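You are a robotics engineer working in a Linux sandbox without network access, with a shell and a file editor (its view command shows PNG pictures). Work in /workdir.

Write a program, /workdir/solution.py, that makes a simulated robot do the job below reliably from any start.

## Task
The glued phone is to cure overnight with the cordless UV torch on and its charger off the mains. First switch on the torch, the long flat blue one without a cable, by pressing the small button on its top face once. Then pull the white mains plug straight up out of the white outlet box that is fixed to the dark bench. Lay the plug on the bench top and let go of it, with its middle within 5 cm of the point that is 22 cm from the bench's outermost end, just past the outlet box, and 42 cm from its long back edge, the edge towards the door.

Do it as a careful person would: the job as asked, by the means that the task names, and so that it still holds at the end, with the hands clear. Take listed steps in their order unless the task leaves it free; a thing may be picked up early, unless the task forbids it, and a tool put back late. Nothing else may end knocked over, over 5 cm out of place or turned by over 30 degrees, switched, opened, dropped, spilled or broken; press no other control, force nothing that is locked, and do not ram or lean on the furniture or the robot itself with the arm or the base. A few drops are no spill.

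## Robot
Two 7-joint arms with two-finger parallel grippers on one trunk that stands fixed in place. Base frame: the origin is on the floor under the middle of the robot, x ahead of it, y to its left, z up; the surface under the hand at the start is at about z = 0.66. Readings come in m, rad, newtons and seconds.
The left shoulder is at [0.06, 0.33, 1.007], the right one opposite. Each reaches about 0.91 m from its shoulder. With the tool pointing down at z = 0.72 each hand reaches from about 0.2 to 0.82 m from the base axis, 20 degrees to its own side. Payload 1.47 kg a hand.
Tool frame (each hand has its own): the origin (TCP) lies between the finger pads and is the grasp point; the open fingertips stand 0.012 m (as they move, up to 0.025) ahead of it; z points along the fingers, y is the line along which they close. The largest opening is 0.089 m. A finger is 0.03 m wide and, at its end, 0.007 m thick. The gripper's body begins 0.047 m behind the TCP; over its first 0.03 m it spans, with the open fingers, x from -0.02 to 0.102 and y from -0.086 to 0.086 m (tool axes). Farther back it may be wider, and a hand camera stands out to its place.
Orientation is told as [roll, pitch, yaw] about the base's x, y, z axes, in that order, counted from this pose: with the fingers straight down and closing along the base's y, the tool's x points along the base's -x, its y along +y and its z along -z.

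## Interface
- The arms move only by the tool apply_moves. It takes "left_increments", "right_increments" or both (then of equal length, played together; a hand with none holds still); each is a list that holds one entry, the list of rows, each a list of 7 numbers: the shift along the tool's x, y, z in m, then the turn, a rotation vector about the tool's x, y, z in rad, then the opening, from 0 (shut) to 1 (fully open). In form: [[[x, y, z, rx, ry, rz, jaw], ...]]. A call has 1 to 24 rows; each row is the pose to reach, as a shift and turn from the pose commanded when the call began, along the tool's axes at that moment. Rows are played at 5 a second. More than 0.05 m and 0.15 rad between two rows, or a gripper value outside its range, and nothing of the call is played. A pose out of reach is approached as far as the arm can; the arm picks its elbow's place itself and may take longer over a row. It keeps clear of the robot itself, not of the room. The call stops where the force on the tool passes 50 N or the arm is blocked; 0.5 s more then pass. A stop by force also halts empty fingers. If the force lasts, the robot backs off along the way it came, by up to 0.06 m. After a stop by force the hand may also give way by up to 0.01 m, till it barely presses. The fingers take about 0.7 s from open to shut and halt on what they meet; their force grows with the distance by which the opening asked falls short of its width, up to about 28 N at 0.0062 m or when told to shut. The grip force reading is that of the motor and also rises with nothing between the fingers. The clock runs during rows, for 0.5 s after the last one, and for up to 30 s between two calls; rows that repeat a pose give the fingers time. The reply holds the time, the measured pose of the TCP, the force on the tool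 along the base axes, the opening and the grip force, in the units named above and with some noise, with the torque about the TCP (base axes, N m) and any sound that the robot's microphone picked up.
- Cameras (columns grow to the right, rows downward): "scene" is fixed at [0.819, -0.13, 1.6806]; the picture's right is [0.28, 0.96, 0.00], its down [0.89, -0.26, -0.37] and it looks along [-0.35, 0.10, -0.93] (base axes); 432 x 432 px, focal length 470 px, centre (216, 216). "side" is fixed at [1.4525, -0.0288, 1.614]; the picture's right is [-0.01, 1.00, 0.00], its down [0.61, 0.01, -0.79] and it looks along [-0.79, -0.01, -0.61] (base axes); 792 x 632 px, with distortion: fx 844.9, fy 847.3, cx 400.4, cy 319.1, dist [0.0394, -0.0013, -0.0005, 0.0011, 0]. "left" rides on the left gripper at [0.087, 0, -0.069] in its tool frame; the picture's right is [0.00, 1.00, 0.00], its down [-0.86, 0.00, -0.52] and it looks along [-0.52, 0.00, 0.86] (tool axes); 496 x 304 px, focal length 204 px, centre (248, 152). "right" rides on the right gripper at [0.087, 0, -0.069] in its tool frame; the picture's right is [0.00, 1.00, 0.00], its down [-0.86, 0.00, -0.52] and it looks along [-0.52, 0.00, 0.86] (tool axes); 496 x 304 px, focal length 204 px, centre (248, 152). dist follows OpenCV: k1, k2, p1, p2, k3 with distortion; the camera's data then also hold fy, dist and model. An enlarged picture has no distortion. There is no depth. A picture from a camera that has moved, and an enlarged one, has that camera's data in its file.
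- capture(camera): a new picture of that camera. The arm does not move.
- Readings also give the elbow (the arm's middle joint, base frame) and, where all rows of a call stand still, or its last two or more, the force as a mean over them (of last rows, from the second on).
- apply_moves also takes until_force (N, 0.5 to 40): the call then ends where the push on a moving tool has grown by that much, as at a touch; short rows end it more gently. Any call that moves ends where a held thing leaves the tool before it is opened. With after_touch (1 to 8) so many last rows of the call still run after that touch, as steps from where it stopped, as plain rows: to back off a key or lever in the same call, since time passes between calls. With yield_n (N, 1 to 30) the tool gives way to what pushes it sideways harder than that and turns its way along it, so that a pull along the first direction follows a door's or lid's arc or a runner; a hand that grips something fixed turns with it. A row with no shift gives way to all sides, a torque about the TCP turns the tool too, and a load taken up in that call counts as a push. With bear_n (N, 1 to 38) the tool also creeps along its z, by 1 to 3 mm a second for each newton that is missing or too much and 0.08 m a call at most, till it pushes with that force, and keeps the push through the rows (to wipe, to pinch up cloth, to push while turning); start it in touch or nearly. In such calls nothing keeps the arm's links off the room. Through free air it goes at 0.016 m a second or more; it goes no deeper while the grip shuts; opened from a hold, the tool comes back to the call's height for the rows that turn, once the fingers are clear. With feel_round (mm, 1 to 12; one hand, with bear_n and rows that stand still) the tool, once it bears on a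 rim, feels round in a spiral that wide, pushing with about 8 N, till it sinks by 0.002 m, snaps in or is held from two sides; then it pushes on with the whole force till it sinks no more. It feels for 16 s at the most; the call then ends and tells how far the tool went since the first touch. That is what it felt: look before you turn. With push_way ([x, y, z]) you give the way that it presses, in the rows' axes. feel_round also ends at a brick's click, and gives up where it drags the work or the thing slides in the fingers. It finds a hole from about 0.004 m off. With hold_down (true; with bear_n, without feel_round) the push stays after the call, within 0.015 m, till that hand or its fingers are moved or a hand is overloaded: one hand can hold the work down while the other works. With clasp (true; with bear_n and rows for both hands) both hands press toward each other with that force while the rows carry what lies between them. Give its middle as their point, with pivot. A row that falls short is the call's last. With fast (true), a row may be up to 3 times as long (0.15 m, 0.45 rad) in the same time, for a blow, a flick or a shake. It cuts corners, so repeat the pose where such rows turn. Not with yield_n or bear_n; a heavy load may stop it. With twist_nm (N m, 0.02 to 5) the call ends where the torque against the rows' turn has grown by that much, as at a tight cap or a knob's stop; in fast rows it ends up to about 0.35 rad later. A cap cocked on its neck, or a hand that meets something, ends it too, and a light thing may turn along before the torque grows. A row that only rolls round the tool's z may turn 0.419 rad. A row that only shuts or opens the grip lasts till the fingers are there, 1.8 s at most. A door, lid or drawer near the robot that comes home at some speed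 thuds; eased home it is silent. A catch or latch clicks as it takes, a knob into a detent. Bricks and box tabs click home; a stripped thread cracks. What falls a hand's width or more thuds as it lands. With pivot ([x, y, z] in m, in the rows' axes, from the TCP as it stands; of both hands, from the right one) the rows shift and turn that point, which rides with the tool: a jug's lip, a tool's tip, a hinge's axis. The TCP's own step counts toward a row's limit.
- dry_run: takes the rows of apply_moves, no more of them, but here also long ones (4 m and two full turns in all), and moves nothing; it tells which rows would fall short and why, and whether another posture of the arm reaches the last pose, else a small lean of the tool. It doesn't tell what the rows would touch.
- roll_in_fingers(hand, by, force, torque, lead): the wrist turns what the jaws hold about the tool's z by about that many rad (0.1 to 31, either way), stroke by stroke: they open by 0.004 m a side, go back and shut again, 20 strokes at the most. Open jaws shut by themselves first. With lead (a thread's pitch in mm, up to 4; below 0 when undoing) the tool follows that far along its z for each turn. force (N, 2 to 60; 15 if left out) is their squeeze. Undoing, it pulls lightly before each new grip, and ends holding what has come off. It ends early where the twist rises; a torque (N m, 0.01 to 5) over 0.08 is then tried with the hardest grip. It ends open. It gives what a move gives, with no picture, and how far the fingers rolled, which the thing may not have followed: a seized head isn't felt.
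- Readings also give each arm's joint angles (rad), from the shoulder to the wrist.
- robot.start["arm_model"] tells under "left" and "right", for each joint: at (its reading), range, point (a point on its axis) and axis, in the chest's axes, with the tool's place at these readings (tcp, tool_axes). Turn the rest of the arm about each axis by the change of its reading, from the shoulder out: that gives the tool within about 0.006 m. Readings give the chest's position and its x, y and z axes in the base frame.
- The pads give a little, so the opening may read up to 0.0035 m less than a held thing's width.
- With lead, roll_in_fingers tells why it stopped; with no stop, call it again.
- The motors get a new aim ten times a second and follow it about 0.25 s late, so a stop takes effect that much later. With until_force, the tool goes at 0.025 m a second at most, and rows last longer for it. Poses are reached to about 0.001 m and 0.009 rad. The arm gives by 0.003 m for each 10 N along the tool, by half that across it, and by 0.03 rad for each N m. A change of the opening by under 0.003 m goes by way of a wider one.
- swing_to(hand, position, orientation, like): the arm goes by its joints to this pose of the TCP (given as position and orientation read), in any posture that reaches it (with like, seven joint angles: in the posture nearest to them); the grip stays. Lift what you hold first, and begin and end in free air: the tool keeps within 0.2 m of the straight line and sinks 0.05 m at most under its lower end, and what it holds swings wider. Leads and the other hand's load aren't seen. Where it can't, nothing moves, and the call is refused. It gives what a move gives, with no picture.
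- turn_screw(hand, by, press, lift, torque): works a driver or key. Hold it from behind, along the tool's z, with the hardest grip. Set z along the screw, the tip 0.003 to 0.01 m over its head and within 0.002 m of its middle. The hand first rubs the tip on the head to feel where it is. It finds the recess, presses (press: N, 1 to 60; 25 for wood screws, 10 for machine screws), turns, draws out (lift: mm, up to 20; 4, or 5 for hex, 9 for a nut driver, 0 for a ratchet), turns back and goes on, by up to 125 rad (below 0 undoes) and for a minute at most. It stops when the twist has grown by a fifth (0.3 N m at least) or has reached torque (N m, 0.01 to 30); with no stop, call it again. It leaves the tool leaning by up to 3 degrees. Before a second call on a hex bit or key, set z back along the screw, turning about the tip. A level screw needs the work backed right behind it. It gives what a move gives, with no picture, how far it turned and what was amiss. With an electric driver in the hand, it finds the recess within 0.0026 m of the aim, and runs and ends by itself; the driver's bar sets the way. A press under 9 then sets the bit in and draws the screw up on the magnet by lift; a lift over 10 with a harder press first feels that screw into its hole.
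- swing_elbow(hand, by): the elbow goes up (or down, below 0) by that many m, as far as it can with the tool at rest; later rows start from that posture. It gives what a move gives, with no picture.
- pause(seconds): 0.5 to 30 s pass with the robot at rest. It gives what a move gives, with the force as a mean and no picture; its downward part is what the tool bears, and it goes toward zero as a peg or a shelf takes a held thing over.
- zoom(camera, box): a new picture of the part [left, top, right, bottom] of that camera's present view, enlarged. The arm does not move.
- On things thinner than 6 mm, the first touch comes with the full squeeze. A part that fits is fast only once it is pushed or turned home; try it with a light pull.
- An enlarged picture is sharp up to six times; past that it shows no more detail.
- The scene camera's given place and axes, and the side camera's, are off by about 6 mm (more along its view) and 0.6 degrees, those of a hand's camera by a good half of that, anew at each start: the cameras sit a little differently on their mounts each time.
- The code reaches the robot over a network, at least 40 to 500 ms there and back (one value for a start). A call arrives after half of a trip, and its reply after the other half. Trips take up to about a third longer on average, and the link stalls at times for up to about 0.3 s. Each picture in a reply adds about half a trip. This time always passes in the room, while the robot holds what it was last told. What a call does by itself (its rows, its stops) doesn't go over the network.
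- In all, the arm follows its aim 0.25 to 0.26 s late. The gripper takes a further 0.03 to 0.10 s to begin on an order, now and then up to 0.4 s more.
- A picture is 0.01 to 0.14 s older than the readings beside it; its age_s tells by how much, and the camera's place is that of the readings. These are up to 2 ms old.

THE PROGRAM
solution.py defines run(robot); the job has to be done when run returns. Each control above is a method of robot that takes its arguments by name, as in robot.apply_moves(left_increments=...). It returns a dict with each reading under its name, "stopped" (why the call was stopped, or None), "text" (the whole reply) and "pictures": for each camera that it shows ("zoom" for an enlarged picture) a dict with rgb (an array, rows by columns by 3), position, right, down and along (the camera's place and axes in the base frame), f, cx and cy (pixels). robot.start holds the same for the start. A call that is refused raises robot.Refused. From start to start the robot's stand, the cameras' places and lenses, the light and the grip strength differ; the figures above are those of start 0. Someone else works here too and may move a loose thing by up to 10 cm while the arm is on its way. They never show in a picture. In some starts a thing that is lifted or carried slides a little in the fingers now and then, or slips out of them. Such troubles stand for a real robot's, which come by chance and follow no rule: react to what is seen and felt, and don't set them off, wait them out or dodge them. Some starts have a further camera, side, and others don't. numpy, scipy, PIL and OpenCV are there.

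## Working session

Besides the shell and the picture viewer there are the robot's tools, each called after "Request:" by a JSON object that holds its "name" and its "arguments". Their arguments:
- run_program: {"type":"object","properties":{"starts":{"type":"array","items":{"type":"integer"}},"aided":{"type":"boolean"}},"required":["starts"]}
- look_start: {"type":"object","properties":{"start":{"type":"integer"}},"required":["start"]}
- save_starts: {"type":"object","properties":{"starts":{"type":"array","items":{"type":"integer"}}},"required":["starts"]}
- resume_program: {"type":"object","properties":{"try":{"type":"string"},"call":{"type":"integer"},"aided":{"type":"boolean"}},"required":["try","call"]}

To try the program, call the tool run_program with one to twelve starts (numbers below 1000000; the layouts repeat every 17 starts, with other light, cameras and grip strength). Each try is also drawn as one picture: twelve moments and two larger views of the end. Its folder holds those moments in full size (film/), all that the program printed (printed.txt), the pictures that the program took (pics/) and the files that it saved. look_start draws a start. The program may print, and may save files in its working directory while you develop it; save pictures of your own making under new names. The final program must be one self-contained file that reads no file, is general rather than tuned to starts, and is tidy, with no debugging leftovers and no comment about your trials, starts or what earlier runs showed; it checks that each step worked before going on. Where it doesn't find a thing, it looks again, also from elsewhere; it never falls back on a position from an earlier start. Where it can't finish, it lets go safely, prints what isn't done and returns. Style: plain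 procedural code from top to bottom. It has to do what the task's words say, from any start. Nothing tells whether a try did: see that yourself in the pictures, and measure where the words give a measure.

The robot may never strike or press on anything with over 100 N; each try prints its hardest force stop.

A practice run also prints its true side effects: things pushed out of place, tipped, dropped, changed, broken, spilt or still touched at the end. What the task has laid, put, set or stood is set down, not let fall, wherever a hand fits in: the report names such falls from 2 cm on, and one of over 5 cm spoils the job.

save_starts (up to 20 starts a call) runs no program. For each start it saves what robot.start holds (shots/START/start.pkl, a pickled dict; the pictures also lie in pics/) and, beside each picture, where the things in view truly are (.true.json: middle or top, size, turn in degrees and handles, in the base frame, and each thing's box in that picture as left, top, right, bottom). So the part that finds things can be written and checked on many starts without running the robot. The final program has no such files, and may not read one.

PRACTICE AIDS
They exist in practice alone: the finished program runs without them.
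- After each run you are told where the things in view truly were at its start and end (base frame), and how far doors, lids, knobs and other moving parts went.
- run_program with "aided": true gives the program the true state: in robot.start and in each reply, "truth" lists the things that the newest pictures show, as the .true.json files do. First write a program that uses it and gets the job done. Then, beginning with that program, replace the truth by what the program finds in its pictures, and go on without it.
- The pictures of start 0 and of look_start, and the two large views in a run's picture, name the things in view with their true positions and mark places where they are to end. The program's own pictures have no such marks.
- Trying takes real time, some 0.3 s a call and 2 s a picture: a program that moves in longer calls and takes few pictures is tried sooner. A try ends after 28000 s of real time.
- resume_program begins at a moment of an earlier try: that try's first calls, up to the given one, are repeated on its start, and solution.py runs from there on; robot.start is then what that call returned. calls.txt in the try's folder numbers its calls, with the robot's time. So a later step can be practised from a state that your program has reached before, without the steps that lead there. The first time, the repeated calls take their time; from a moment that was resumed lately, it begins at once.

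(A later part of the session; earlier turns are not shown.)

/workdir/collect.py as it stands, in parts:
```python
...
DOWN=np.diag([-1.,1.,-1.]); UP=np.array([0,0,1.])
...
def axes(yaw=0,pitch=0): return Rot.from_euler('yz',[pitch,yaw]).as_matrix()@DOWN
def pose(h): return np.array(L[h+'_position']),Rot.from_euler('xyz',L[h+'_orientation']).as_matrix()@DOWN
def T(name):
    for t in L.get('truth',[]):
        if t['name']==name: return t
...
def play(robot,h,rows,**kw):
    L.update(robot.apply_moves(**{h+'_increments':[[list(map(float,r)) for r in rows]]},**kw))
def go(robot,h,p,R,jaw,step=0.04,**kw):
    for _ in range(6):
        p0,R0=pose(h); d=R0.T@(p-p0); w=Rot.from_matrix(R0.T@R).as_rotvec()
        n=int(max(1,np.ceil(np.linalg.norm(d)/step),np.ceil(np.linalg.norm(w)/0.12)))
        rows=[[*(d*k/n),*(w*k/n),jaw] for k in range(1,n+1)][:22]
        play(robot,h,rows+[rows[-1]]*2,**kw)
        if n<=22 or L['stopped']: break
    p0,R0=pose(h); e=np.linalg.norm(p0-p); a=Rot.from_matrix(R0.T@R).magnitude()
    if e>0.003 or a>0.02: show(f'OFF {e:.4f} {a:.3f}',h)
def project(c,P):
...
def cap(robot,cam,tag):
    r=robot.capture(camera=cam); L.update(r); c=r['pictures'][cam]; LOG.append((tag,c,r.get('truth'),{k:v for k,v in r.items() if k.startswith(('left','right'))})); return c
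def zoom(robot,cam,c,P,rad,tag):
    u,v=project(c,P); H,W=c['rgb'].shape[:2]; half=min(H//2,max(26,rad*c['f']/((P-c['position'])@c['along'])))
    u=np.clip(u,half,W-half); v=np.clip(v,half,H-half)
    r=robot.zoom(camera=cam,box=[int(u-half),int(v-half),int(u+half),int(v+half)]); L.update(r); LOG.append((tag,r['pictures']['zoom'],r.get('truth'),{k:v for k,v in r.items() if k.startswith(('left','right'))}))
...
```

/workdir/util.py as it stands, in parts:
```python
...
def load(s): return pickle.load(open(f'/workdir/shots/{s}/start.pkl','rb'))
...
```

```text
truly, parts that move: uv torch button slides from 0 (shut) to 2 (open) mm: -0 at the start, -0 to -0 on the way, -0 at the end
.173, 0.786]
corner 37.0 [0.7345, -0.2001, 1.0805] [-0.002, -0.297, 0.0] F [-0.9, 0.8, -1.1] 0.0886 0.1 None ['taken'] ([0.755, -0.2, 0.802], -90.0, 0) [0.52, 0.173, 0.786]
OFF 0.0216 0.228 40.5 [0.7512, -0.2173, 0.9631] [0.039, -0.038, -1.349] F [0.0, 0.3, 0.0] 0.0886 0.0 None ['right hand out of reach, approached as far as the arm can: row 13 (row 13: joint 1 at its end (1 is at the shoulder); short by 0.01 m and 0.122 rad)'] ([0.755, -0.2, 0.802], -90.0, 0) [0.52, 0.173, 0.786]
box 40.5 [0.7512, -0.2173, 0.9631] [0.039, -0.038, -1.349] F [0.0, 0.3, 0.0] 0.0886 0.0 None ['taken'] ([0.755, -0.2, 0.802], -90.0, 0) [0.52, 0.173, 0.786]
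OFF 0.0320 1.179 42.0 [0.7525, -0.2147, 0.9594] [0.035, -0.033, -1.179] F [0.2, 0.7, 0.4] 0.0886 0.1 None ['right hand out of reach, approached as far as the arm can: row 2 (row 2: joint 1 at its end (1 is at the shoulder); short by 0.003 m and 0.052 rad)'] ([0.755, -0.2, 0.802], -90.0, 0) [0.52, 0.173, 0.786]
box 42.0 [0.7525, -0.2147, 0.9594] [0.035, -0.033, -1.179] F [0.2, 0.7, 0.4] 0.0886 0.1 None ['taken'] ([0.755, -0.2, 0.802], -90.0, 0) [0.52, 0.173, 0.786]
plate 50.5 [0.7557, -0.1994, 0.8205] [0.0, -0.002, 0.0] F [-0.4, 0.3, -0.1] 0.0581 0.2 stopped in row 22 (right hand): the force on the tool changed by as much as was asked; the [] ([0.755, -0.2, 0.802], -90.0, 0) [0.52, 0.173, 0.786]
grip 53.5 [0.7547, -0.2, 0.8264] [0.0, -0.002, 0.0] F [0.3, 0.7, -0.4] 0.0362 27.6 None [] ([0.755, -0.2, 0.802], -90.0, 0) [0.52, 0.173, 0.786]
pull 57.5 [0.7544, -0.2008, 0.854] [0.0, -0.002, 0.0] F [-0.2, 0.3, -1.6] 0.0362 27.2 None ['heard: pop'] ([0.755, -0.201, 0.83], -90.0, 0) [0.52, 0.173, 0.786]
carry 60.6 [0.6898, -0.09, 0.8536] [-0.002, 0.0, 0.002] F [0.2, -0.8, 0.0] 0.0362 27.3 None [] ([0.69, -0.09, 0.83], -90.0, 0) [0.52, 0.173, 0.786]
low 62.5 [0.6899, -0.0903, 0.8203] [-0.002, 0.0, 0.002] F [0.3, -1.4, 0.5] 0.0362 27.9 None [] ([0.69, -0.09, 0.796], -90.0, 0) [0.52, 0.173, 0.786]
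down 66.0 [0.6901, -0.0892, 0.8057] [-0.002, 0.0, 0.002] F [0.9, -0.5, 0.1] 0.0362 27.8 stopped in row 14 (right hand): the force on the tool changed by as much as was asked; the [] ([0.69, -0.09, 0.782], -90.0, 0) [0.52, 0.173, 0.786]
open 69.3 [0.6899, -0.0893, 0.8058] [-0.004, 0.002, -0.002] F [1.0, 0.9, -0.4] 0.0708 0.0 None [] ([0.67, -0.096, 0.781], -48.0, 11) [0.52, 0.173, 0.786]
after 72.8 [0.6917, -0.0903, 0.9406] [-0.003, 0.002, 0.004] F [0.6, 0.0, 0.4] 0.0891 0.0 None ['taken'] ([0.67, -0.096, 0.781], -48.0, 11) [0.52, 0.173, 0.786]

start 10: the program ran to its end; ended at 69 s after 45 calls; force stops 0; side effects: charger plug tipped; picture: runs/008_start10/film.png
truly, at the start (base frame, m): uv torch button middle [0.47, 0.123, 0.786], slid to -0.0 (shut 0.0, open 0.002); charger plug middle [0.705, -0.25, 0.802], turned -90.0 degrees; flex strip middle [0.367, -0.051, 0.76], turned -90.0 degrees; steel spudger middle [0.448, 0.041, 0.804], turned 121.0 degrees; white usb plug middle [0.43, -0.008, 0.78], turned -85.0 degrees; charger cord middle [0.596, -0.117, 0.78]; black usb cable middle [0.357, -0.11, 0.73]; cream usb plug middle [0.428, 0.011, 0.78], turned -85.0 degrees; gold usb plug middle [0.426, 0.033, 0.78], turned -85.0 degrees; glue tube middle [0.342, 0.038, 0.775], turned -93.0 degrees; round opening pick middle [0.395, 0.15, 0.77], turned -90.0 degrees; charging port board middle [0.342, -0.018, 0.76], turned -90.0 degrees; red backing film middle [0.415, 0.16, 0.77], turned -90.0 degrees; usb charger middle [0.481, 0.018, 0.781], turned -85.0 degrees; blue bit holder middle [0.396, 0.061, 0.763], turned -71.0 degrees; uv curing torch middle [0.485, 0.11, 0.776], turned -79.0 degrees
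truly, at the end (base frame, m): uv torch button middle [0.47, 0.123, 0.786], slid to -0.0 (shut 0.0, open 0.002); charger plug middle [0.625, -0.151, 0.776], turned -38.0 degrees; charger cord middle [0.557, -0.101, 0.788]; dead board middle [0.73, -0.12, 0.761], turned -84.0 degrees; white usb-a plug middle [0.649, -0.012, 0.764], turned -117.0 degrees; donor board middle [0.73, -0.05, 0.761], turned -87.0 degrees; cleaning rag middle [0.598, 0.024, 0.764]; wire offcut middle [0.543, 0.026, 0.762], turned -90.0 degrees; usb charger middle [0.481, 0.018, 0.781], turned -85.0 degrees; wire offcut middle [0.594, 0.075, 0.764], turned -153.0 degrees; wire offcut middle [0.561, 0.062, 0.762], turned -90.0 degrees; phone cell middle [0.74, 0.06, 0.763], turned -94.0 degrees; flux tin middle [0.503, 0.254, 0.786], turned -90.0 degrees; steel spudger middle [0.448, 0.041, 0.804], turned 121.0 degrees; white usb plug middle [0.43, -0.008, 0.78], turned -85.0 degrees; red rubbing stone middle [0.493, 0.281, 0.776], turned -82.0 degrees
truly, parts that move: uv torch button slides from 0 (shut) to 2 (open) mm: -0 at the start, -0 to -0 on the way, -0 at the end
3, 0.786]
torch 11.5 [0.4897, 0.126, 0.8967] [0.004, 0.002, 0.19] F [-0.5, 0.5, 1.0] 0.0889 0.1 None ['taken'] ([0.705, -0.25, 0.802], -90.0, 0) [0.47, 0.123, 0.786]
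hover 14.3 [0.4639, 0.1186, 0.824] [-0.002, 0.089, 0.187] F [-0.1, 0.3, 0.6] 0.0 16.5 None ['taken'] ([0.705, -0.25, 0.802], -90.0, 0) [0.47, 0.123, 0.786]
press 20.2 [0.4638, 0.1195, 0.8334] [-0.002, 0.089, 0.187] F [-0.5, 0.4, -0.3] 0.0 17.0 None [] ([0.705, -0.25, 0.802], -90.0, 0) [0.47, 0.123, 0.786]
press 26.0 [0.4629, 0.1195, 0.8428] [-0.002, 0.089, 0.187] F [-0.4, 0.0, -0.6] 0.0 16.7 None [] ([0.705, -0.25, 0.802], -90.0, 0) [0.47, 0.123, 0.786]
corner 34.7 [0.686, -0.2519, 1.0808] [0.002, -0.297, -0.002] F [0.1, 0.0, 0.1] 0.089 0.0 None ['taken'] ([0.705, -0.25, 0.802], -90.0, 0) [0.47, 0.123, 0.786]
box 38.6 [0.7053, -0.2689, 0.942] [0.007, 0.0, -1.569] F [-0.2, -0.5, 0.0] 0.089 0.0 None ['taken'] ([0.705, -0.25, 0.802], -90.0, 0) [0.47, 0.123, 0.786]
box 42.5 [0.7253, -0.2508, 0.9426] [-0.002, 0.002, 0.002] F [0.2, 0.1, 0.7] 0.089 0.0 None ['taken'] ([0.705, -0.25, 0.802], -90.0, 0) [0.47, 0.123, 0.786]
plate 49.3 [0.705, -0.2496, 0.8204] [0.0, 0.002, 0.0] F [-1.0, 0.0, 0.6] 0.0578 0.2 stopped in row 20 (right hand): the force on the tool changed by as much as was asked; the [] ([0.705, -0.25, 0.802], -90.0, 0) [0.47, 0.123, 0.786]
grip 51.6 [0.7046, -0.2501, 0.8265] [-0.002, 0.004, 0.0] F [-1.6, -1.7, 0.4] 0.0362 22.0 None [] ([0.705, -0.25, 0.802], -90.0, 0) [0.47, 0.123, 0.786]
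pull 55.5 [0.7049, -0.2498, 0.8541] [-0.002, 0.002, 0.0] F [-0.5, 0.8, -0.5] 0.0362 22.3 None ['heard: pop'] ([0.705, -0.25, 0.829], -90.0, 0) [0.47, 0.123, 0.786]
carry 58.3 [0.6403, -0.14, 0.8556] [0.003, 0.0, -0.005] F [0.7, -1.0, 0.1] 0.0362 22.0 None [] ([0.636, -0.14, 0.827], -91.0, 21) [0.47, 0.123, 0.786]
low 59.9 [0.639, -0.1403, 0.82] [-0.002, -0.003, 0.005] F [0.4, -0.1, -0.4] 0.0362 21.5 None [] ([0.635, -0.14, 0.792], -90.0, 21) [0.47, 0.123, 0.786]
down 62.6 [0.6397, -0.1408, 0.8085] [-0.002, -0.003, 0.005] F [0.1, -1.0, 0.4] 0.0362 21.9 stopped in row 11 (right hand): the force on the tool changed by as much as was asked; the [] ([0.636, -0.141, 0.78], -90.0, 21) [0.47, 0.123, 0.786]
open 65.7 [0.6398, -0.1402, 0.8086] [-0.002, -0.002, 0.001] F [0.9, 0.2, 0.4] 0.0709 0.0 None [] ([0.617, -0.148, 0.779], -41.0, 31) [0.47, 0.123, 0.786]
after 69.0 [0.6402, -0.1403, 0.9419] [0.003, 0.004, 0.0] F [-1.3, 0.1, 0.6] 0.0889 0.1 None ['taken'] ([0.625, -0.151, 0.776], -38.0, 45) [0.47, 0.123, 0.786]

start 11: the program ran to its end; ended at 81 s after 45 calls; force stops 0; side effects: none; picture: runs/008_start11/film.png
truly, at the start (base frame, m): uv torch button middle [0.47, 0.173, 0.786], slid to -0.0 (shut 0.0, open 0.002); charger plug middle [0.705, -0.2, 0.802], turned -90.0 degrees; steel spudger middle [0.448, 0.091, 0.804], turned 121.0 degrees; gold usb plug middle [0.426, 0.083, 0.78], turned -85.0 degrees; uv curing torch middle [0.485, 0.16, 0.776], turned -79.0 degrees; usb charger middle [0.481, 0.068, 0.781], turned -85.0 degrees; cream usb plug middle [0.428, 0.061, 0.78], turned -85.0 degrees; brown usb-c plug middle [0.445, 0.182, 0.769], turned -76.0 degrees; green screwdriver middle [0.447, 0.106, 0.765], turned -83.0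 degrees; rubber band middle [0.554, 0.189, 0.791], turned -101.0 degrees; white usb plug middle [0.43, 0.042, 0.78], turned -85.0 degrees; red backing film middle [0.415, 0.21, 0.77], turned -90.0 degrees; round opening pick middle [0.395, 0.2, 0.77], turned -90.0 degrees; blue bit holder middle [0.396, 0.111, 0.763], turned -71.0 degrees; smartphone middle [0.556, 0.205, 0.791], turned -99.0 degrees; dirty usb cable middle [0.404, 0.233, 0.771]
truly, at the end (base frame, m): uv torch button middle [0.47, 0.173, 0.786], slid to -0.0 (shut 0.0, open 0.002); charger plug middle [0.621, -0.095, 0.781], turned -49.0 degrees; charger cord middle [0.548, -0.053, 0.777]; dead board middle [0.73, -0.07, 0.761], turned -84.0 degrees; white usb-a plug middle [0.649, 0.038, 0.764], turned -117.0 degrees; donor board middle [0.73, 0.0, 0.761], turned -87.0 degrees; cleaning rag middle [0.598, 0.074, 0.764]; wire offcut middle [0.543, 0.076, 0.762], turned -90.0 degrees; usb charger middle [0.481, 0.068, 0.781], turned -85.0 degrees; wire offcut middle [0.594, 0.125, 0.764], turned -153.0 degrees; wire offcut middle [0.561, 0.112, 0.762], turned -90.0 degrees; phone cell middle [0.74, 0.11, 0.763], turned -94.0 degrees; dirty usb cable middle [0.404, 0.233, 0.771]; steel spudger middle [0.448, 0.091, 0.804], turned 121.0 degrees; white usb plug middle [0.43, 0.042, 0.78], turned -85.0 degrees; flux tin middle [0.503, 0.304, 0.786], turned -90.0 degrees
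truly, parts that move: uv torch button slides from 0 (shut) to 2 (open) mm: -0 at the start, -0 to -0 on the way, -0 at the end
3, 0.786]
hover 17.0 [0.463, 0.1666, 0.8233] [0.002, 0.091, 0.185] F [0.1, 0.0, 0.2] 0.0 16.2 None ['taken'] ([0.705, -0.2, 0.802], -90.0, 0) [0.47, 0.173, 0.786]
press 23.4 [0.4652, 0.1668, 0.833] [0.002, 0.091, 0.185] F [-0.3, 0.1, 0.2] 0.0 16.5 None ['heard: click'] ([0.705, -0.2, 0.802], -90.0, 0) [0.47, 0.173, 0.786]
press 29.4 [0.4642, 0.1677, 0.8424] [0.002, 0.091, 0.185] F [0.6, 0.2, 0.5] 0.0 16.2 None [] ([0.705, -0.2, 0.802], -90.0, 0) [0.47, 0.173, 0.786]
OFF 0.0030 0.002 39.4 [0.685, -0.2026, 1.0805] [0.002, -0.3, -0.002] F [-0.1, 0.2, 0.3] 0.0885 0.0 None [] ([0.705, -0.2, 0.802], -90.0, 0) [0.47, 0.173, 0.786]
corner 39.4 [0.685, -0.2026, 1.0805] [0.002, -0.3, -0.002] F [-0.1, 0.2, 0.3] 0.0885 0.0 None ['taken'] ([0.705, -0.2, 0.802], -90.0, 0) [0.47, 0.173, 0.786]
box 43.7 [0.7053, -0.2179, 0.9428] [-0.002, 0.0, -1.567] F [-0.3, 0.4, -0.3] 0.0885 0.1 None ['taken'] ([0.705, -0.2, 0.802], -90.0, 0) [0.47, 0.173, 0.786]
box 48.5 [0.7254, -0.2007, 0.9415] [-0.002, 0.0, -0.002] F [0.3, -0.7, 0.3] 0.0885 0.0 None ['taken'] ([0.705, -0.2, 0.802], -90.0, 0) [0.47, 0.173, 0.786]
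plate 56.7 [0.7054, -0.1993, 0.8206] [0.0, 0.0, -0.002] F [0.2, 0.0, -0.4] 0.058 0.2 stopped in row 22 (right hand): the force on the tool changed by as much as was asked; the [] ([0.705, -0.2, 0.802], -90.0, 0) [0.47, 0.173, 0.786]
grip 59.2 [0.7045, -0.2, 0.8258] [-0.002, 0.0, -0.002] F [-0.4, 0.1, 0.1] 0.036 20.0 None [] ([0.705, -0.2, 0.802], -90.0, 0) [0.47, 0.173, 0.786]
pull 63.5 [0.7046, -0.2007, 0.8535] [-0.002, 0.0, -0.002] F [-0.3, 0.1, 0.3] 0.036 19.8 None ['heard: pop'] ([0.705, -0.201, 0.83], -90.0, 0) [0.47, 0.173, 0.786]
carry 66.9 [0.6392, -0.0899, 0.8529] [0.005, -0.001, 0.002] F [0.7, -0.6, 0.2] 0.036 20.1 None [] ([0.64, -0.09, 0.829], -90.0, 0) [0.47, 0.173, 0.786]
low 69.0 [0.6401, -0.0896, 0.8199] [-0.005, 0.002, 0.005] F [-0.1, -0.9, 0.1] 0.036 19.8 None [] ([0.641, -0.09, 0.796], -90.0, 0) [0.47, 0.173, 0.786]
down 73.0 [0.6401, -0.09, 0.8052] [-0.003, 0.002, 0.005] F [0.4, -0.6, 0.4] 0.036 20.3 stopped in row 16 (right hand): the force on the tool changed by as much as was asked; the [] ([0.641, -0.09, 0.782], -90.0, 0) [0.47, 0.173, 0.786]
open 76.4 [0.6406, -0.0901, 0.8052] [-0.005, 0.004, 0.002] F [-0.7, 0.5, 0.0] 0.0709 0.0 None [] ([0.621, -0.095, 0.781], -49.0, 11) [0.47, 0.173, 0.786]
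after 79.9 [0.6393, -0.0892, 0.9407] [0.004, 0.0, 0.002] F [0.2, -0.5, -0.7] 0.0888 0.0 None ['taken'] ([0.621, -0.095, 0.781], -49.0, 11) [0.47, 0.173, 0.786]
```

```bash
cd /workdir; cat >> util.py <<'E'
def log(run): return {t:(c,tr,r) for t,c,tr,r in pickle.load(open(f'/workdir/runs/{run}/log.pkl','rb'))}
def sheet(ims,cols,out='/workdir/pics/o.png',labels=None):
    ims=[np.dstack([i]*3) if i.ndim==2 else i for i in ims]
    h=max(i.shape[0] for i in ims); w=max(i.shape[1] for i in ims)
    W=np.zeros((h*((len(ims)+cols-1)//cols),w*cols,3),'u1')
    for k,i in enumerate(ims):
        y,x=h*(k//cols),w*(k%cols); W[y:y+i.shape[0],x:x+i.shape[1]]=i
        if labels: cv2.putText(W,str(labels[k]),(x+3,y+14),0,.5,(255,0,0),1)
    Image.fromarray(W).save(out)
E
python3 -c "
from util import *
L=log('008_start10')
sheet([L[k][0]['rgb'] for k in ['surveyL0','torchz0','torchz1','hover','surveyR0','corner','box1','boxz1','grip','pulled','carried','after']],3)
for s in range(12):
    L=log(f'008_start{s}'); print(s,L['hover'][2]['left_joint angles'],L['grip'][2]['right_joint angles'],L['carried'][2]['right_joint angles'])
"
```

```text
Traceback (most recent call last):
  File "<string>", line 6, in <module>
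    L=log(f'008_start{s}'); print(s,L['hover'][2]['left_joint angles'],L['grip'][2]['right_joint angles'],L['carried'][2]['right_joint angles'])
                                    ~~~~~~~~~~~~~^^^^^^^^^^^^^^^^^^^^^
KeyError: 'left_joint angles'
```

View /workdir/pics/o.png

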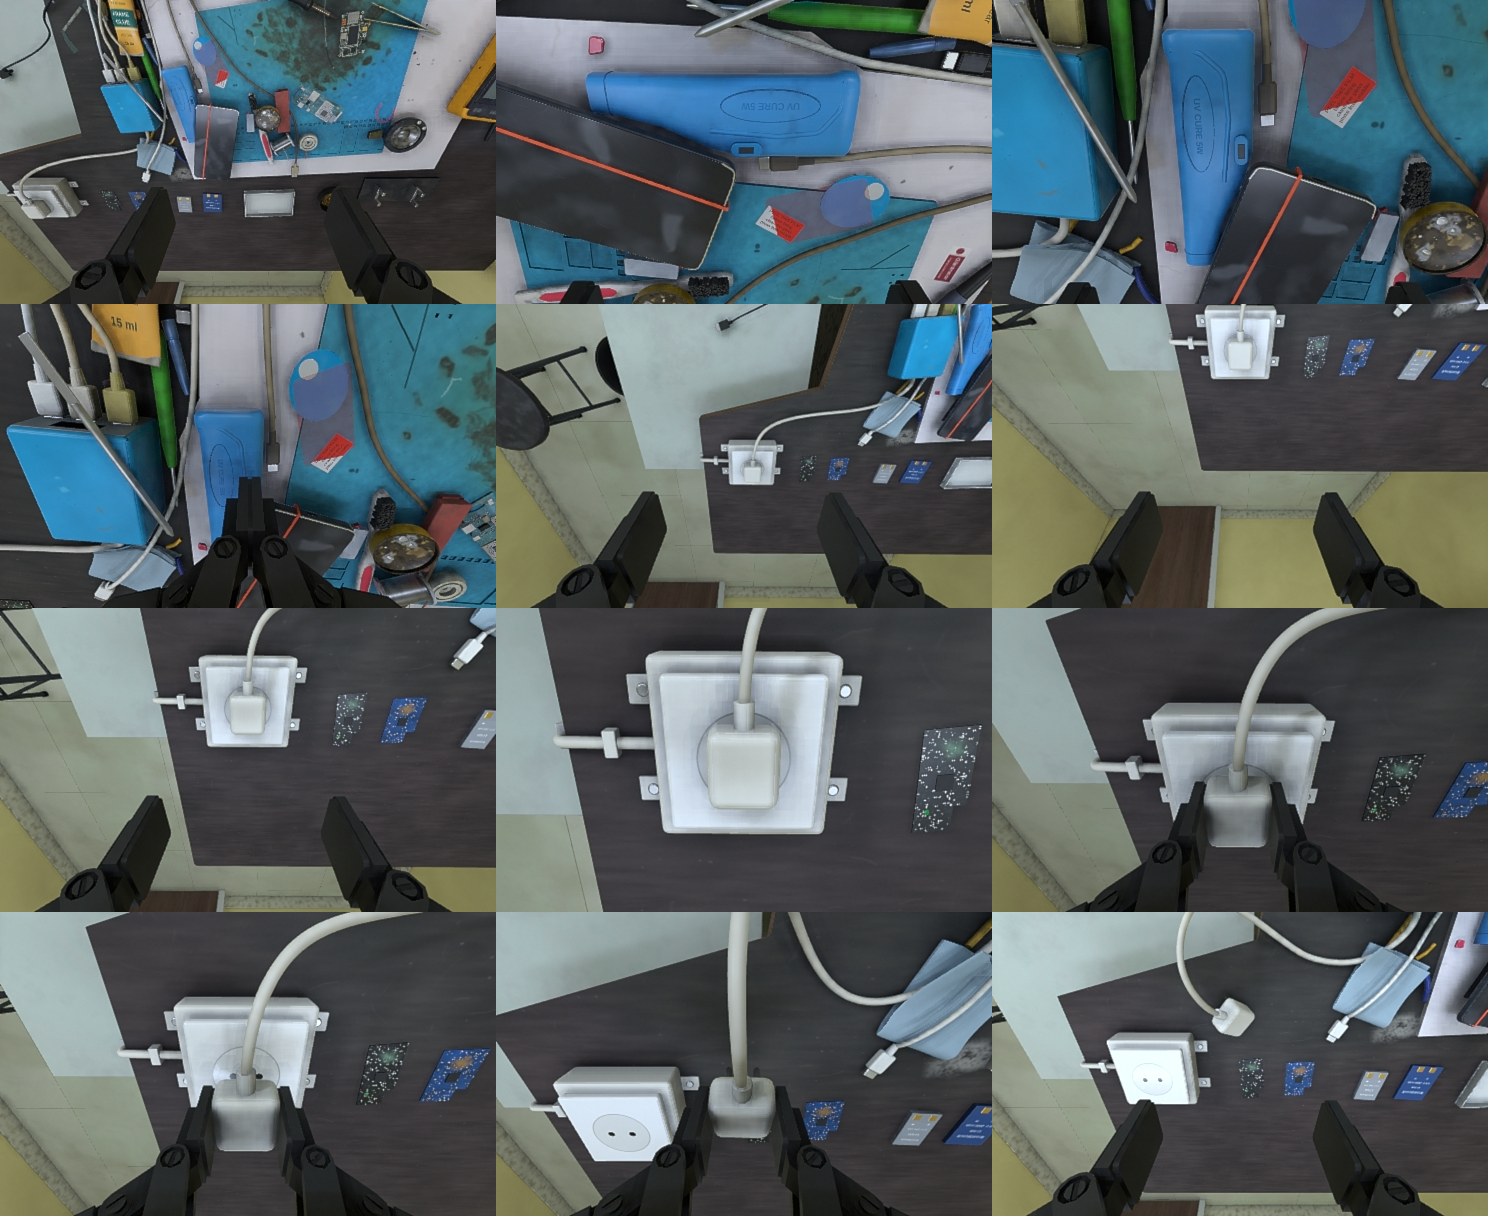

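```bash
cd /workdir; sed -n '1,/^def run/p' collect.py | head -n -1 > head2.py; cat head2.py > solution.py; cat >> solution.py <<'E'
def Rp(psi,th): return Rot.from_euler('yz',[th,psi]).as_matrix()
FLIP=Rot.from_euler('z',-np.pi).as_matrix()@DOWN
def brief(tag):
    t=T('charger plug'); c=T('charger cord')
    print(tag,t['centre'],t['yaw']+90,t['tilt'],c and c['centre'][2],L['stopped'] and L['stopped'][:50],end=' | ')
def run(robot):
    L.update(robot.start); h='right'
    pl=np.array(T('charger plug')['centre']); tg=pl+[-0.065,0.11,0]; tg[2]=0.76
    go(robot,h,np.array([0.55,-0.22,1.0]),axes(-1.6),1); go(robot,h,np.array([0.6,-0.22,0.95]),FLIP,1)
    go(robot,h,pl+UP*0.07,FLIP,0.65); go(robot,h,pl+UP*0.024,FLIP,0.65,step=0.02)
    play(robot,h,[[0,0,0,0,0,0,0]]); print(L['right_joint angles'])
    c=cap(robot,h,'grip'); zoom(robot,h,c,pl+UP*0.01,0.04,'gripz')
    play(robot,h,[[0,0,-0.002*k,0,0,0,0] for k in range(1,15)]+[[0,0,-0.028,0,0,0,0]]*2)
    go(robot,h,np.array([tg[0],tg[1],L['right_position'][2]]),FLIP,0,step=0.015)
    rel=0
    for i,(psi,th,nrel) in enumerate([(0,-15,0),(43,-11,10),(43,0,-10),(43,10,20),(43,20,-20),(43,-25,15),(43,-38,0),(65,-15,5),(25,-15,25),(43,-11,0)]):
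        R=Rp(np.radians(psi),np.radians(th-rel))@FLIP
        go(robot,h,tg+UP*0.05-R[:,2]*0.015,R,0,step=0.015)
        c=cap(robot,h,f'held{i}'); zoom(robot,h,c,pose(h)[0]+R[:,2]*0.012,0.04,f'heldz{i}')
        dn=R.T@-UP
        play(robot,h,[[*(dn*0.0014*k),0,0,0,0] for k in range(1,25)],until_force=2); brief(f'\n{psi},{th}: down')
        play(robot,h,[[0,0,0,0,0,0,j] for j in np.linspace(0.38,0.75,12)]); brief('open')
        p=pose(h)[0]; go(robot,h,p-R[:,2]*0.05,R,0.75,step=0.015); L.update(robot.pause(seconds=3)); brief('end')
        t=T('charger plug'); psi=np.radians(t['yaw']+90); th=t['tilt'] if t['tilt']>35 else -t['tilt']
        R=axes(psi-np.pi); go(robot,h,tg+UP*0.14,R,1); c=cap(robot,h,f'lying{i}'); zoom(robot,h,c,np.array(t['centre']),0.06,f'lyingz{i}')
        if i==9: break
        rel=nrel if th<0 else 30
        R=Rp(psi,np.radians(th-rel))@FLIP; g=np.array(t['centre'])+Rp(psi,np.radians(th))@[0,0,0.0125]
        go(robot,h,g-R[:,2]*0.06,R,0.7); go(robot,h,g-R[:,2]*0.012,R,0.7,step=0.015)
        play(robot,h,[[0,0,0,0,0,0,0]])
    pickle.dump(LOG,open('log.pkl','wb'))
E
sed -i "s/if e>0.003 or a>0.02/if e>0.006 or a>0.03/" solution.py head2.py; sed -i "s/r.get('truth'),{k:v for k,v in r.items()/r.get('truth'),{k:v for k,v in L.items()/g" solution.py head2.py
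```

```text
(no output)
```

Request:
{"name": "run_program", "arguments": {"starts": [3], "aided": true}}

```text
start 3: the program ran to its end; ended at 235 s after 136 calls; force stops 0; side effects: none; picture: runs/009_start3/film.png
truly, at the start (base frame, m): uv torch button middle [0.52, 0.173, 0.786], slid to -0.0 (shut 0.0, open 0.002); charger plug middle [0.755, -0.2, 0.802], turned -90.0 degrees; steel spudger middle [0.498, 0.091, 0.804], turned 121.0 degrees; gold usb plug middle [0.476, 0.083, 0.78], turned -85.0 degrees; round opening pick middle [0.445, 0.2, 0.77], turned -90.0 degrees; cream usb plug middle [0.478, 0.061, 0.78], turned -85.0 degrees; glue tube middle [0.392, 0.088, 0.775], turned -93.0 degrees; blue bit holder middle [0.446, 0.111, 0.763], turned -71.0 degrees; red backing film middle [0.465, 0.21, 0.77], turned -90.0 degrees; brown usb-c plug middle [0.495, 0.182, 0.769], turned -76.0 degrees; black usb-c plug middle [0.411, 0.112, 0.763], turned -86.0 degrees; uv curing torch middle [0.535, 0.16, 0.776], turned -79.0 degrees; green screwdriver middle [0.497, 0.106, 0.765], turned -83.0 degrees; cable tag middle [0.395, 0.105, 0.762], turned -90.0 degrees; dirty usb cable middle [0.454, 0.233, 0.771]; white usb plug middle [0.48, 0.042, 0.78], turned -85.0 degrees
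truly, at the end (base frame, m): uv torch button middle [0.52, 0.173, 0.786], slid to -0.0 (shut 0.0, open 0.002); charger plug middle [0.693, -0.088, 0.781], turned -46.0 degrees; charger cord middle [0.607, -0.055, 0.774]; dead board middle [0.78, -0.07, 0.761], turned -84.0 degrees; white usb-a plug middle [0.699, 0.038, 0.764], turned -117.0 degrees; donor board middle [0.78, 0.0, 0.761], turned -87.0 degrees; steel spudger middle [0.498, 0.091, 0.804], turned 121.0 degrees; cleaning rag middle [0.648, 0.074, 0.764]; gold usb plug middle [0.476, 0.083, 0.78], turned -85.0 degrees; round opening pick middle [0.445, 0.2, 0.77], turned -90.0 degrees; wire offcut middle [0.593, 0.076, 0.762], turned -90.0 degrees; cream usb plug middle [0.478, 0.061, 0.78], turned -85.0 degrees; glue tube middle [0.392, 0.088, 0.775], turned -93.0 degrees; blue bit holder middle [0.446, 0.111, 0.763], turned -71.0 degrees; red backing film middle [0.465, 0.21, 0.77], turned -90.0 degrees; brown usb-c plug middle [0.495, 0.182, 0.769], turned -76.0 degrees
truly, parts that move: uv torch button slides from 0 (shut) to 2 (open) mm: -0 at the start, -0 to -0 on the way, -0 at the end
-0.194, -2.389] F [0.0, 0.4, -0.3] 0.036 27.1 None ['right hand out of reach, approached as far as the arm can: row 2 (row 2: the arm is stretched; short by 0.005 m and 0.07 rad)'] ([0.688, -0.091, 0.789], -47.0, 11) [0.52, 0.173, 0.786]

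43,10: down [0.69, -0.092, 0.781] 43.0 11 0.778 stopped in row 8 (right hand): the force on the to | open [0.69, -0.092, 0.781] 41.0 4 0.775 None | OFF 0.0500 0.155 93.0 [0.6918, -0.0884, 0.805] [0.0, -0.194, -2.391] F [0.5, -0.1, 0.5] 0.0672 0.0 None ['right hand out of reach, approached as far as the arm can: row 1 (row 1: the arm is stretched; short by 0.012 m and 0.035 rad)'] ([0.69, -0.092, 0.781], -49.0, 4) [0.52, 0.173, 0.786]
end [0.69, -0.092, 0.781] 41.0 4 0.775 None | 
43,20: down [0.689, -0.091, 0.779] 43.0 28 0.79 stopped in row 19 (right hand): the force on the t | open [0.684, -0.097, 0.781] 38.0 5 0.775 None | end [0.684, -0.097, 0.781] 38.0 5 0.775 None | OFF 0.0215 0.114 123.9 [0.6932, -0.0879, 0.8728] [0.004, -0.148, -2.471] F [0.0, -0.2, -0.6] 0.0622 0.0 None ['right hand out of reach, approached as far as the arm can: row 2 (row 2: the arm is stretched; short by 0.004 m and 0.017 rad)'] ([0.684, -0.097, 0.781], -52.0, 5) [0.52, 0.173, 0.786]
OFF 0.0323 0.060 125.4 [0.6858, -0.0934, 0.8373] [0.0, -0.202, -2.478] F [1.2, -0.2, -0.1] 0.0622 0.1 None ['right hand out of reach, approached as far as the arm can: row 3 (row 3: the arm is stretched; short by 0.007 m and 0.017 rad)'] ([0.684, -0.097, 0.781], -52.0, 5) [0.52, 0.173, 0.786]

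43,-25: down [0.685, -0.095, 0.781] 39.0 10 0.777 stopped in row 3 (right hand): the force on the to | open [0.684, -0.097, 0.781] 38.0 4 0.775 None | end [0.684, -0.097, 0.781] 38.0 4 0.775 None | 
43,-38: down [0.694, -0.086, 0.779] 42.0 30 0.765 stopped in row 20 (right hand): the force on the t | open [0.697, -0.085, 0.781] 44.0 1 0.774 None | end [0.697, -0.085, 0.781] 44.0 1 0.774 None | 
65,-15: down [0.692, -0.087, 0.781] 65.0 16 0.768 stopped in row 17 (right hand): the force on the t | open [0.699, -0.077, 0.781] 51.0 1 0.774 None | end [0.699, -0.077, 0.781] 51.0 1 0.774 None | 
25,-15: down [0.69, -0.09, 0.781] 25.0 13 0.769 stopped in row 17 (right hand): the force on the t | open [0.689, -0.091, 0.781] 39.0 1 0.774 None | end [0.689, -0.091, 0.781] 39.0 1 0.774 None | 
43,-11: down [0.69, -0.089, 0.781] 43.0 8 0.77 stopped in row 14 (right hand): the force on the t | open [0.693, -0.088, 0.781] 44.0 1 0.774 None | end [0.693, -0.088, 0.781] 44.0 1 0.774 None |
```

```bash
cd /workdir; head -c 1800 runs/009_start3/printed.txt | sed 's/stopped in row[^|]*//g; s/out of reach, approached as far as the arm can//' ; python3 -c "
from util import *
L=log('009_start3')
ks=['gripz','heldz0','heldz1','heldz4','heldz5','heldz6','lying0','lyingz1','lyingz9']
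lab=[k+str([(t['yaw']+90,t['tilt']) for t in L[k][1] if t['name']=='charger plug']) for k in ks]
sheet([L[k][0]['rgb'] for k in ks],3,labels=lab)
"
```

```text
[0.483, 1.192, -0.801, 0.775, 0.75, 1.381, -0.049]

0,-15: down [0.693, -0.091, 0.781] 0.0 12 0.772 | open [0.673, -0.094, 0.781] 36.0 4 0.775 None | end [0.673, -0.094, 0.781] 36.0 4 0.775 None | 
43,-11: down [0.692, -0.089, 0.782] 42.0 6 0.775 | open [0.693, -0.089, 0.781] 43.0 3 0.774 None | end [0.693, -0.089, 0.781] 43.0 3 0.774 None | 
43,0: down [0.689, -0.091, 0.781] 43.0 6 0.775 | open [0.689, -0.091, 0.781] 43.0 5 0.775 None | end [0.689, -0.091, 0.781] 43.0 5 0.775 None | OFF 0.0121 0.155 85.8 [0.6912, -0.0889, 0.8125] [-0.002, -0.194, -2.389] F [0.0, 0.4, -0.3] 0.036 27.1 None ['right hand : row 2 (row 2: the arm is stretched; short by 0.005 m and 0.07 rad)'] ([0.688, -0.091, 0.789], -47.0, 11) [0.52, 0.173, 0.786]

43,10: down [0.69, -0.092, 0.781] 43.0 11 0.778 | open [0.69, -0.092, 0.781] 41.0 4 0.775 None | OFF 0.0500 0.155 93.0 [0.6918, -0.0884, 0.805] [0.0, -0.194, -2.391] F [0.5, -0.1, 0.5] 0.0672 0.0 None ['right hand : row 1 (row 1: the arm is stretched; short by 0.012 m and 0.035 rad)'] ([0.69, -0.092, 0.781], -49.0, 4) [0.52, 0.173, 0.786]
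end [0.69, -0.092, 0.781] 41.0 4 0.775 None | 
43,20: down [0.689, -0.091, 0.779] 43.0 28 0.79 | open [0.684, -0.097, 0.781] 38.0 5 0.775 None | end [0.684, -0.097, 0.781] 38.0 5 0.775 None | OFF 0.0215 0.114 123.9 [0.6932, -0.0879, 0.8728] [0.004, -0.148, -2.471] F [0.0, -0.2, -0.6] 0.0622 0.0 None ['right hand : row 2 (row 
```

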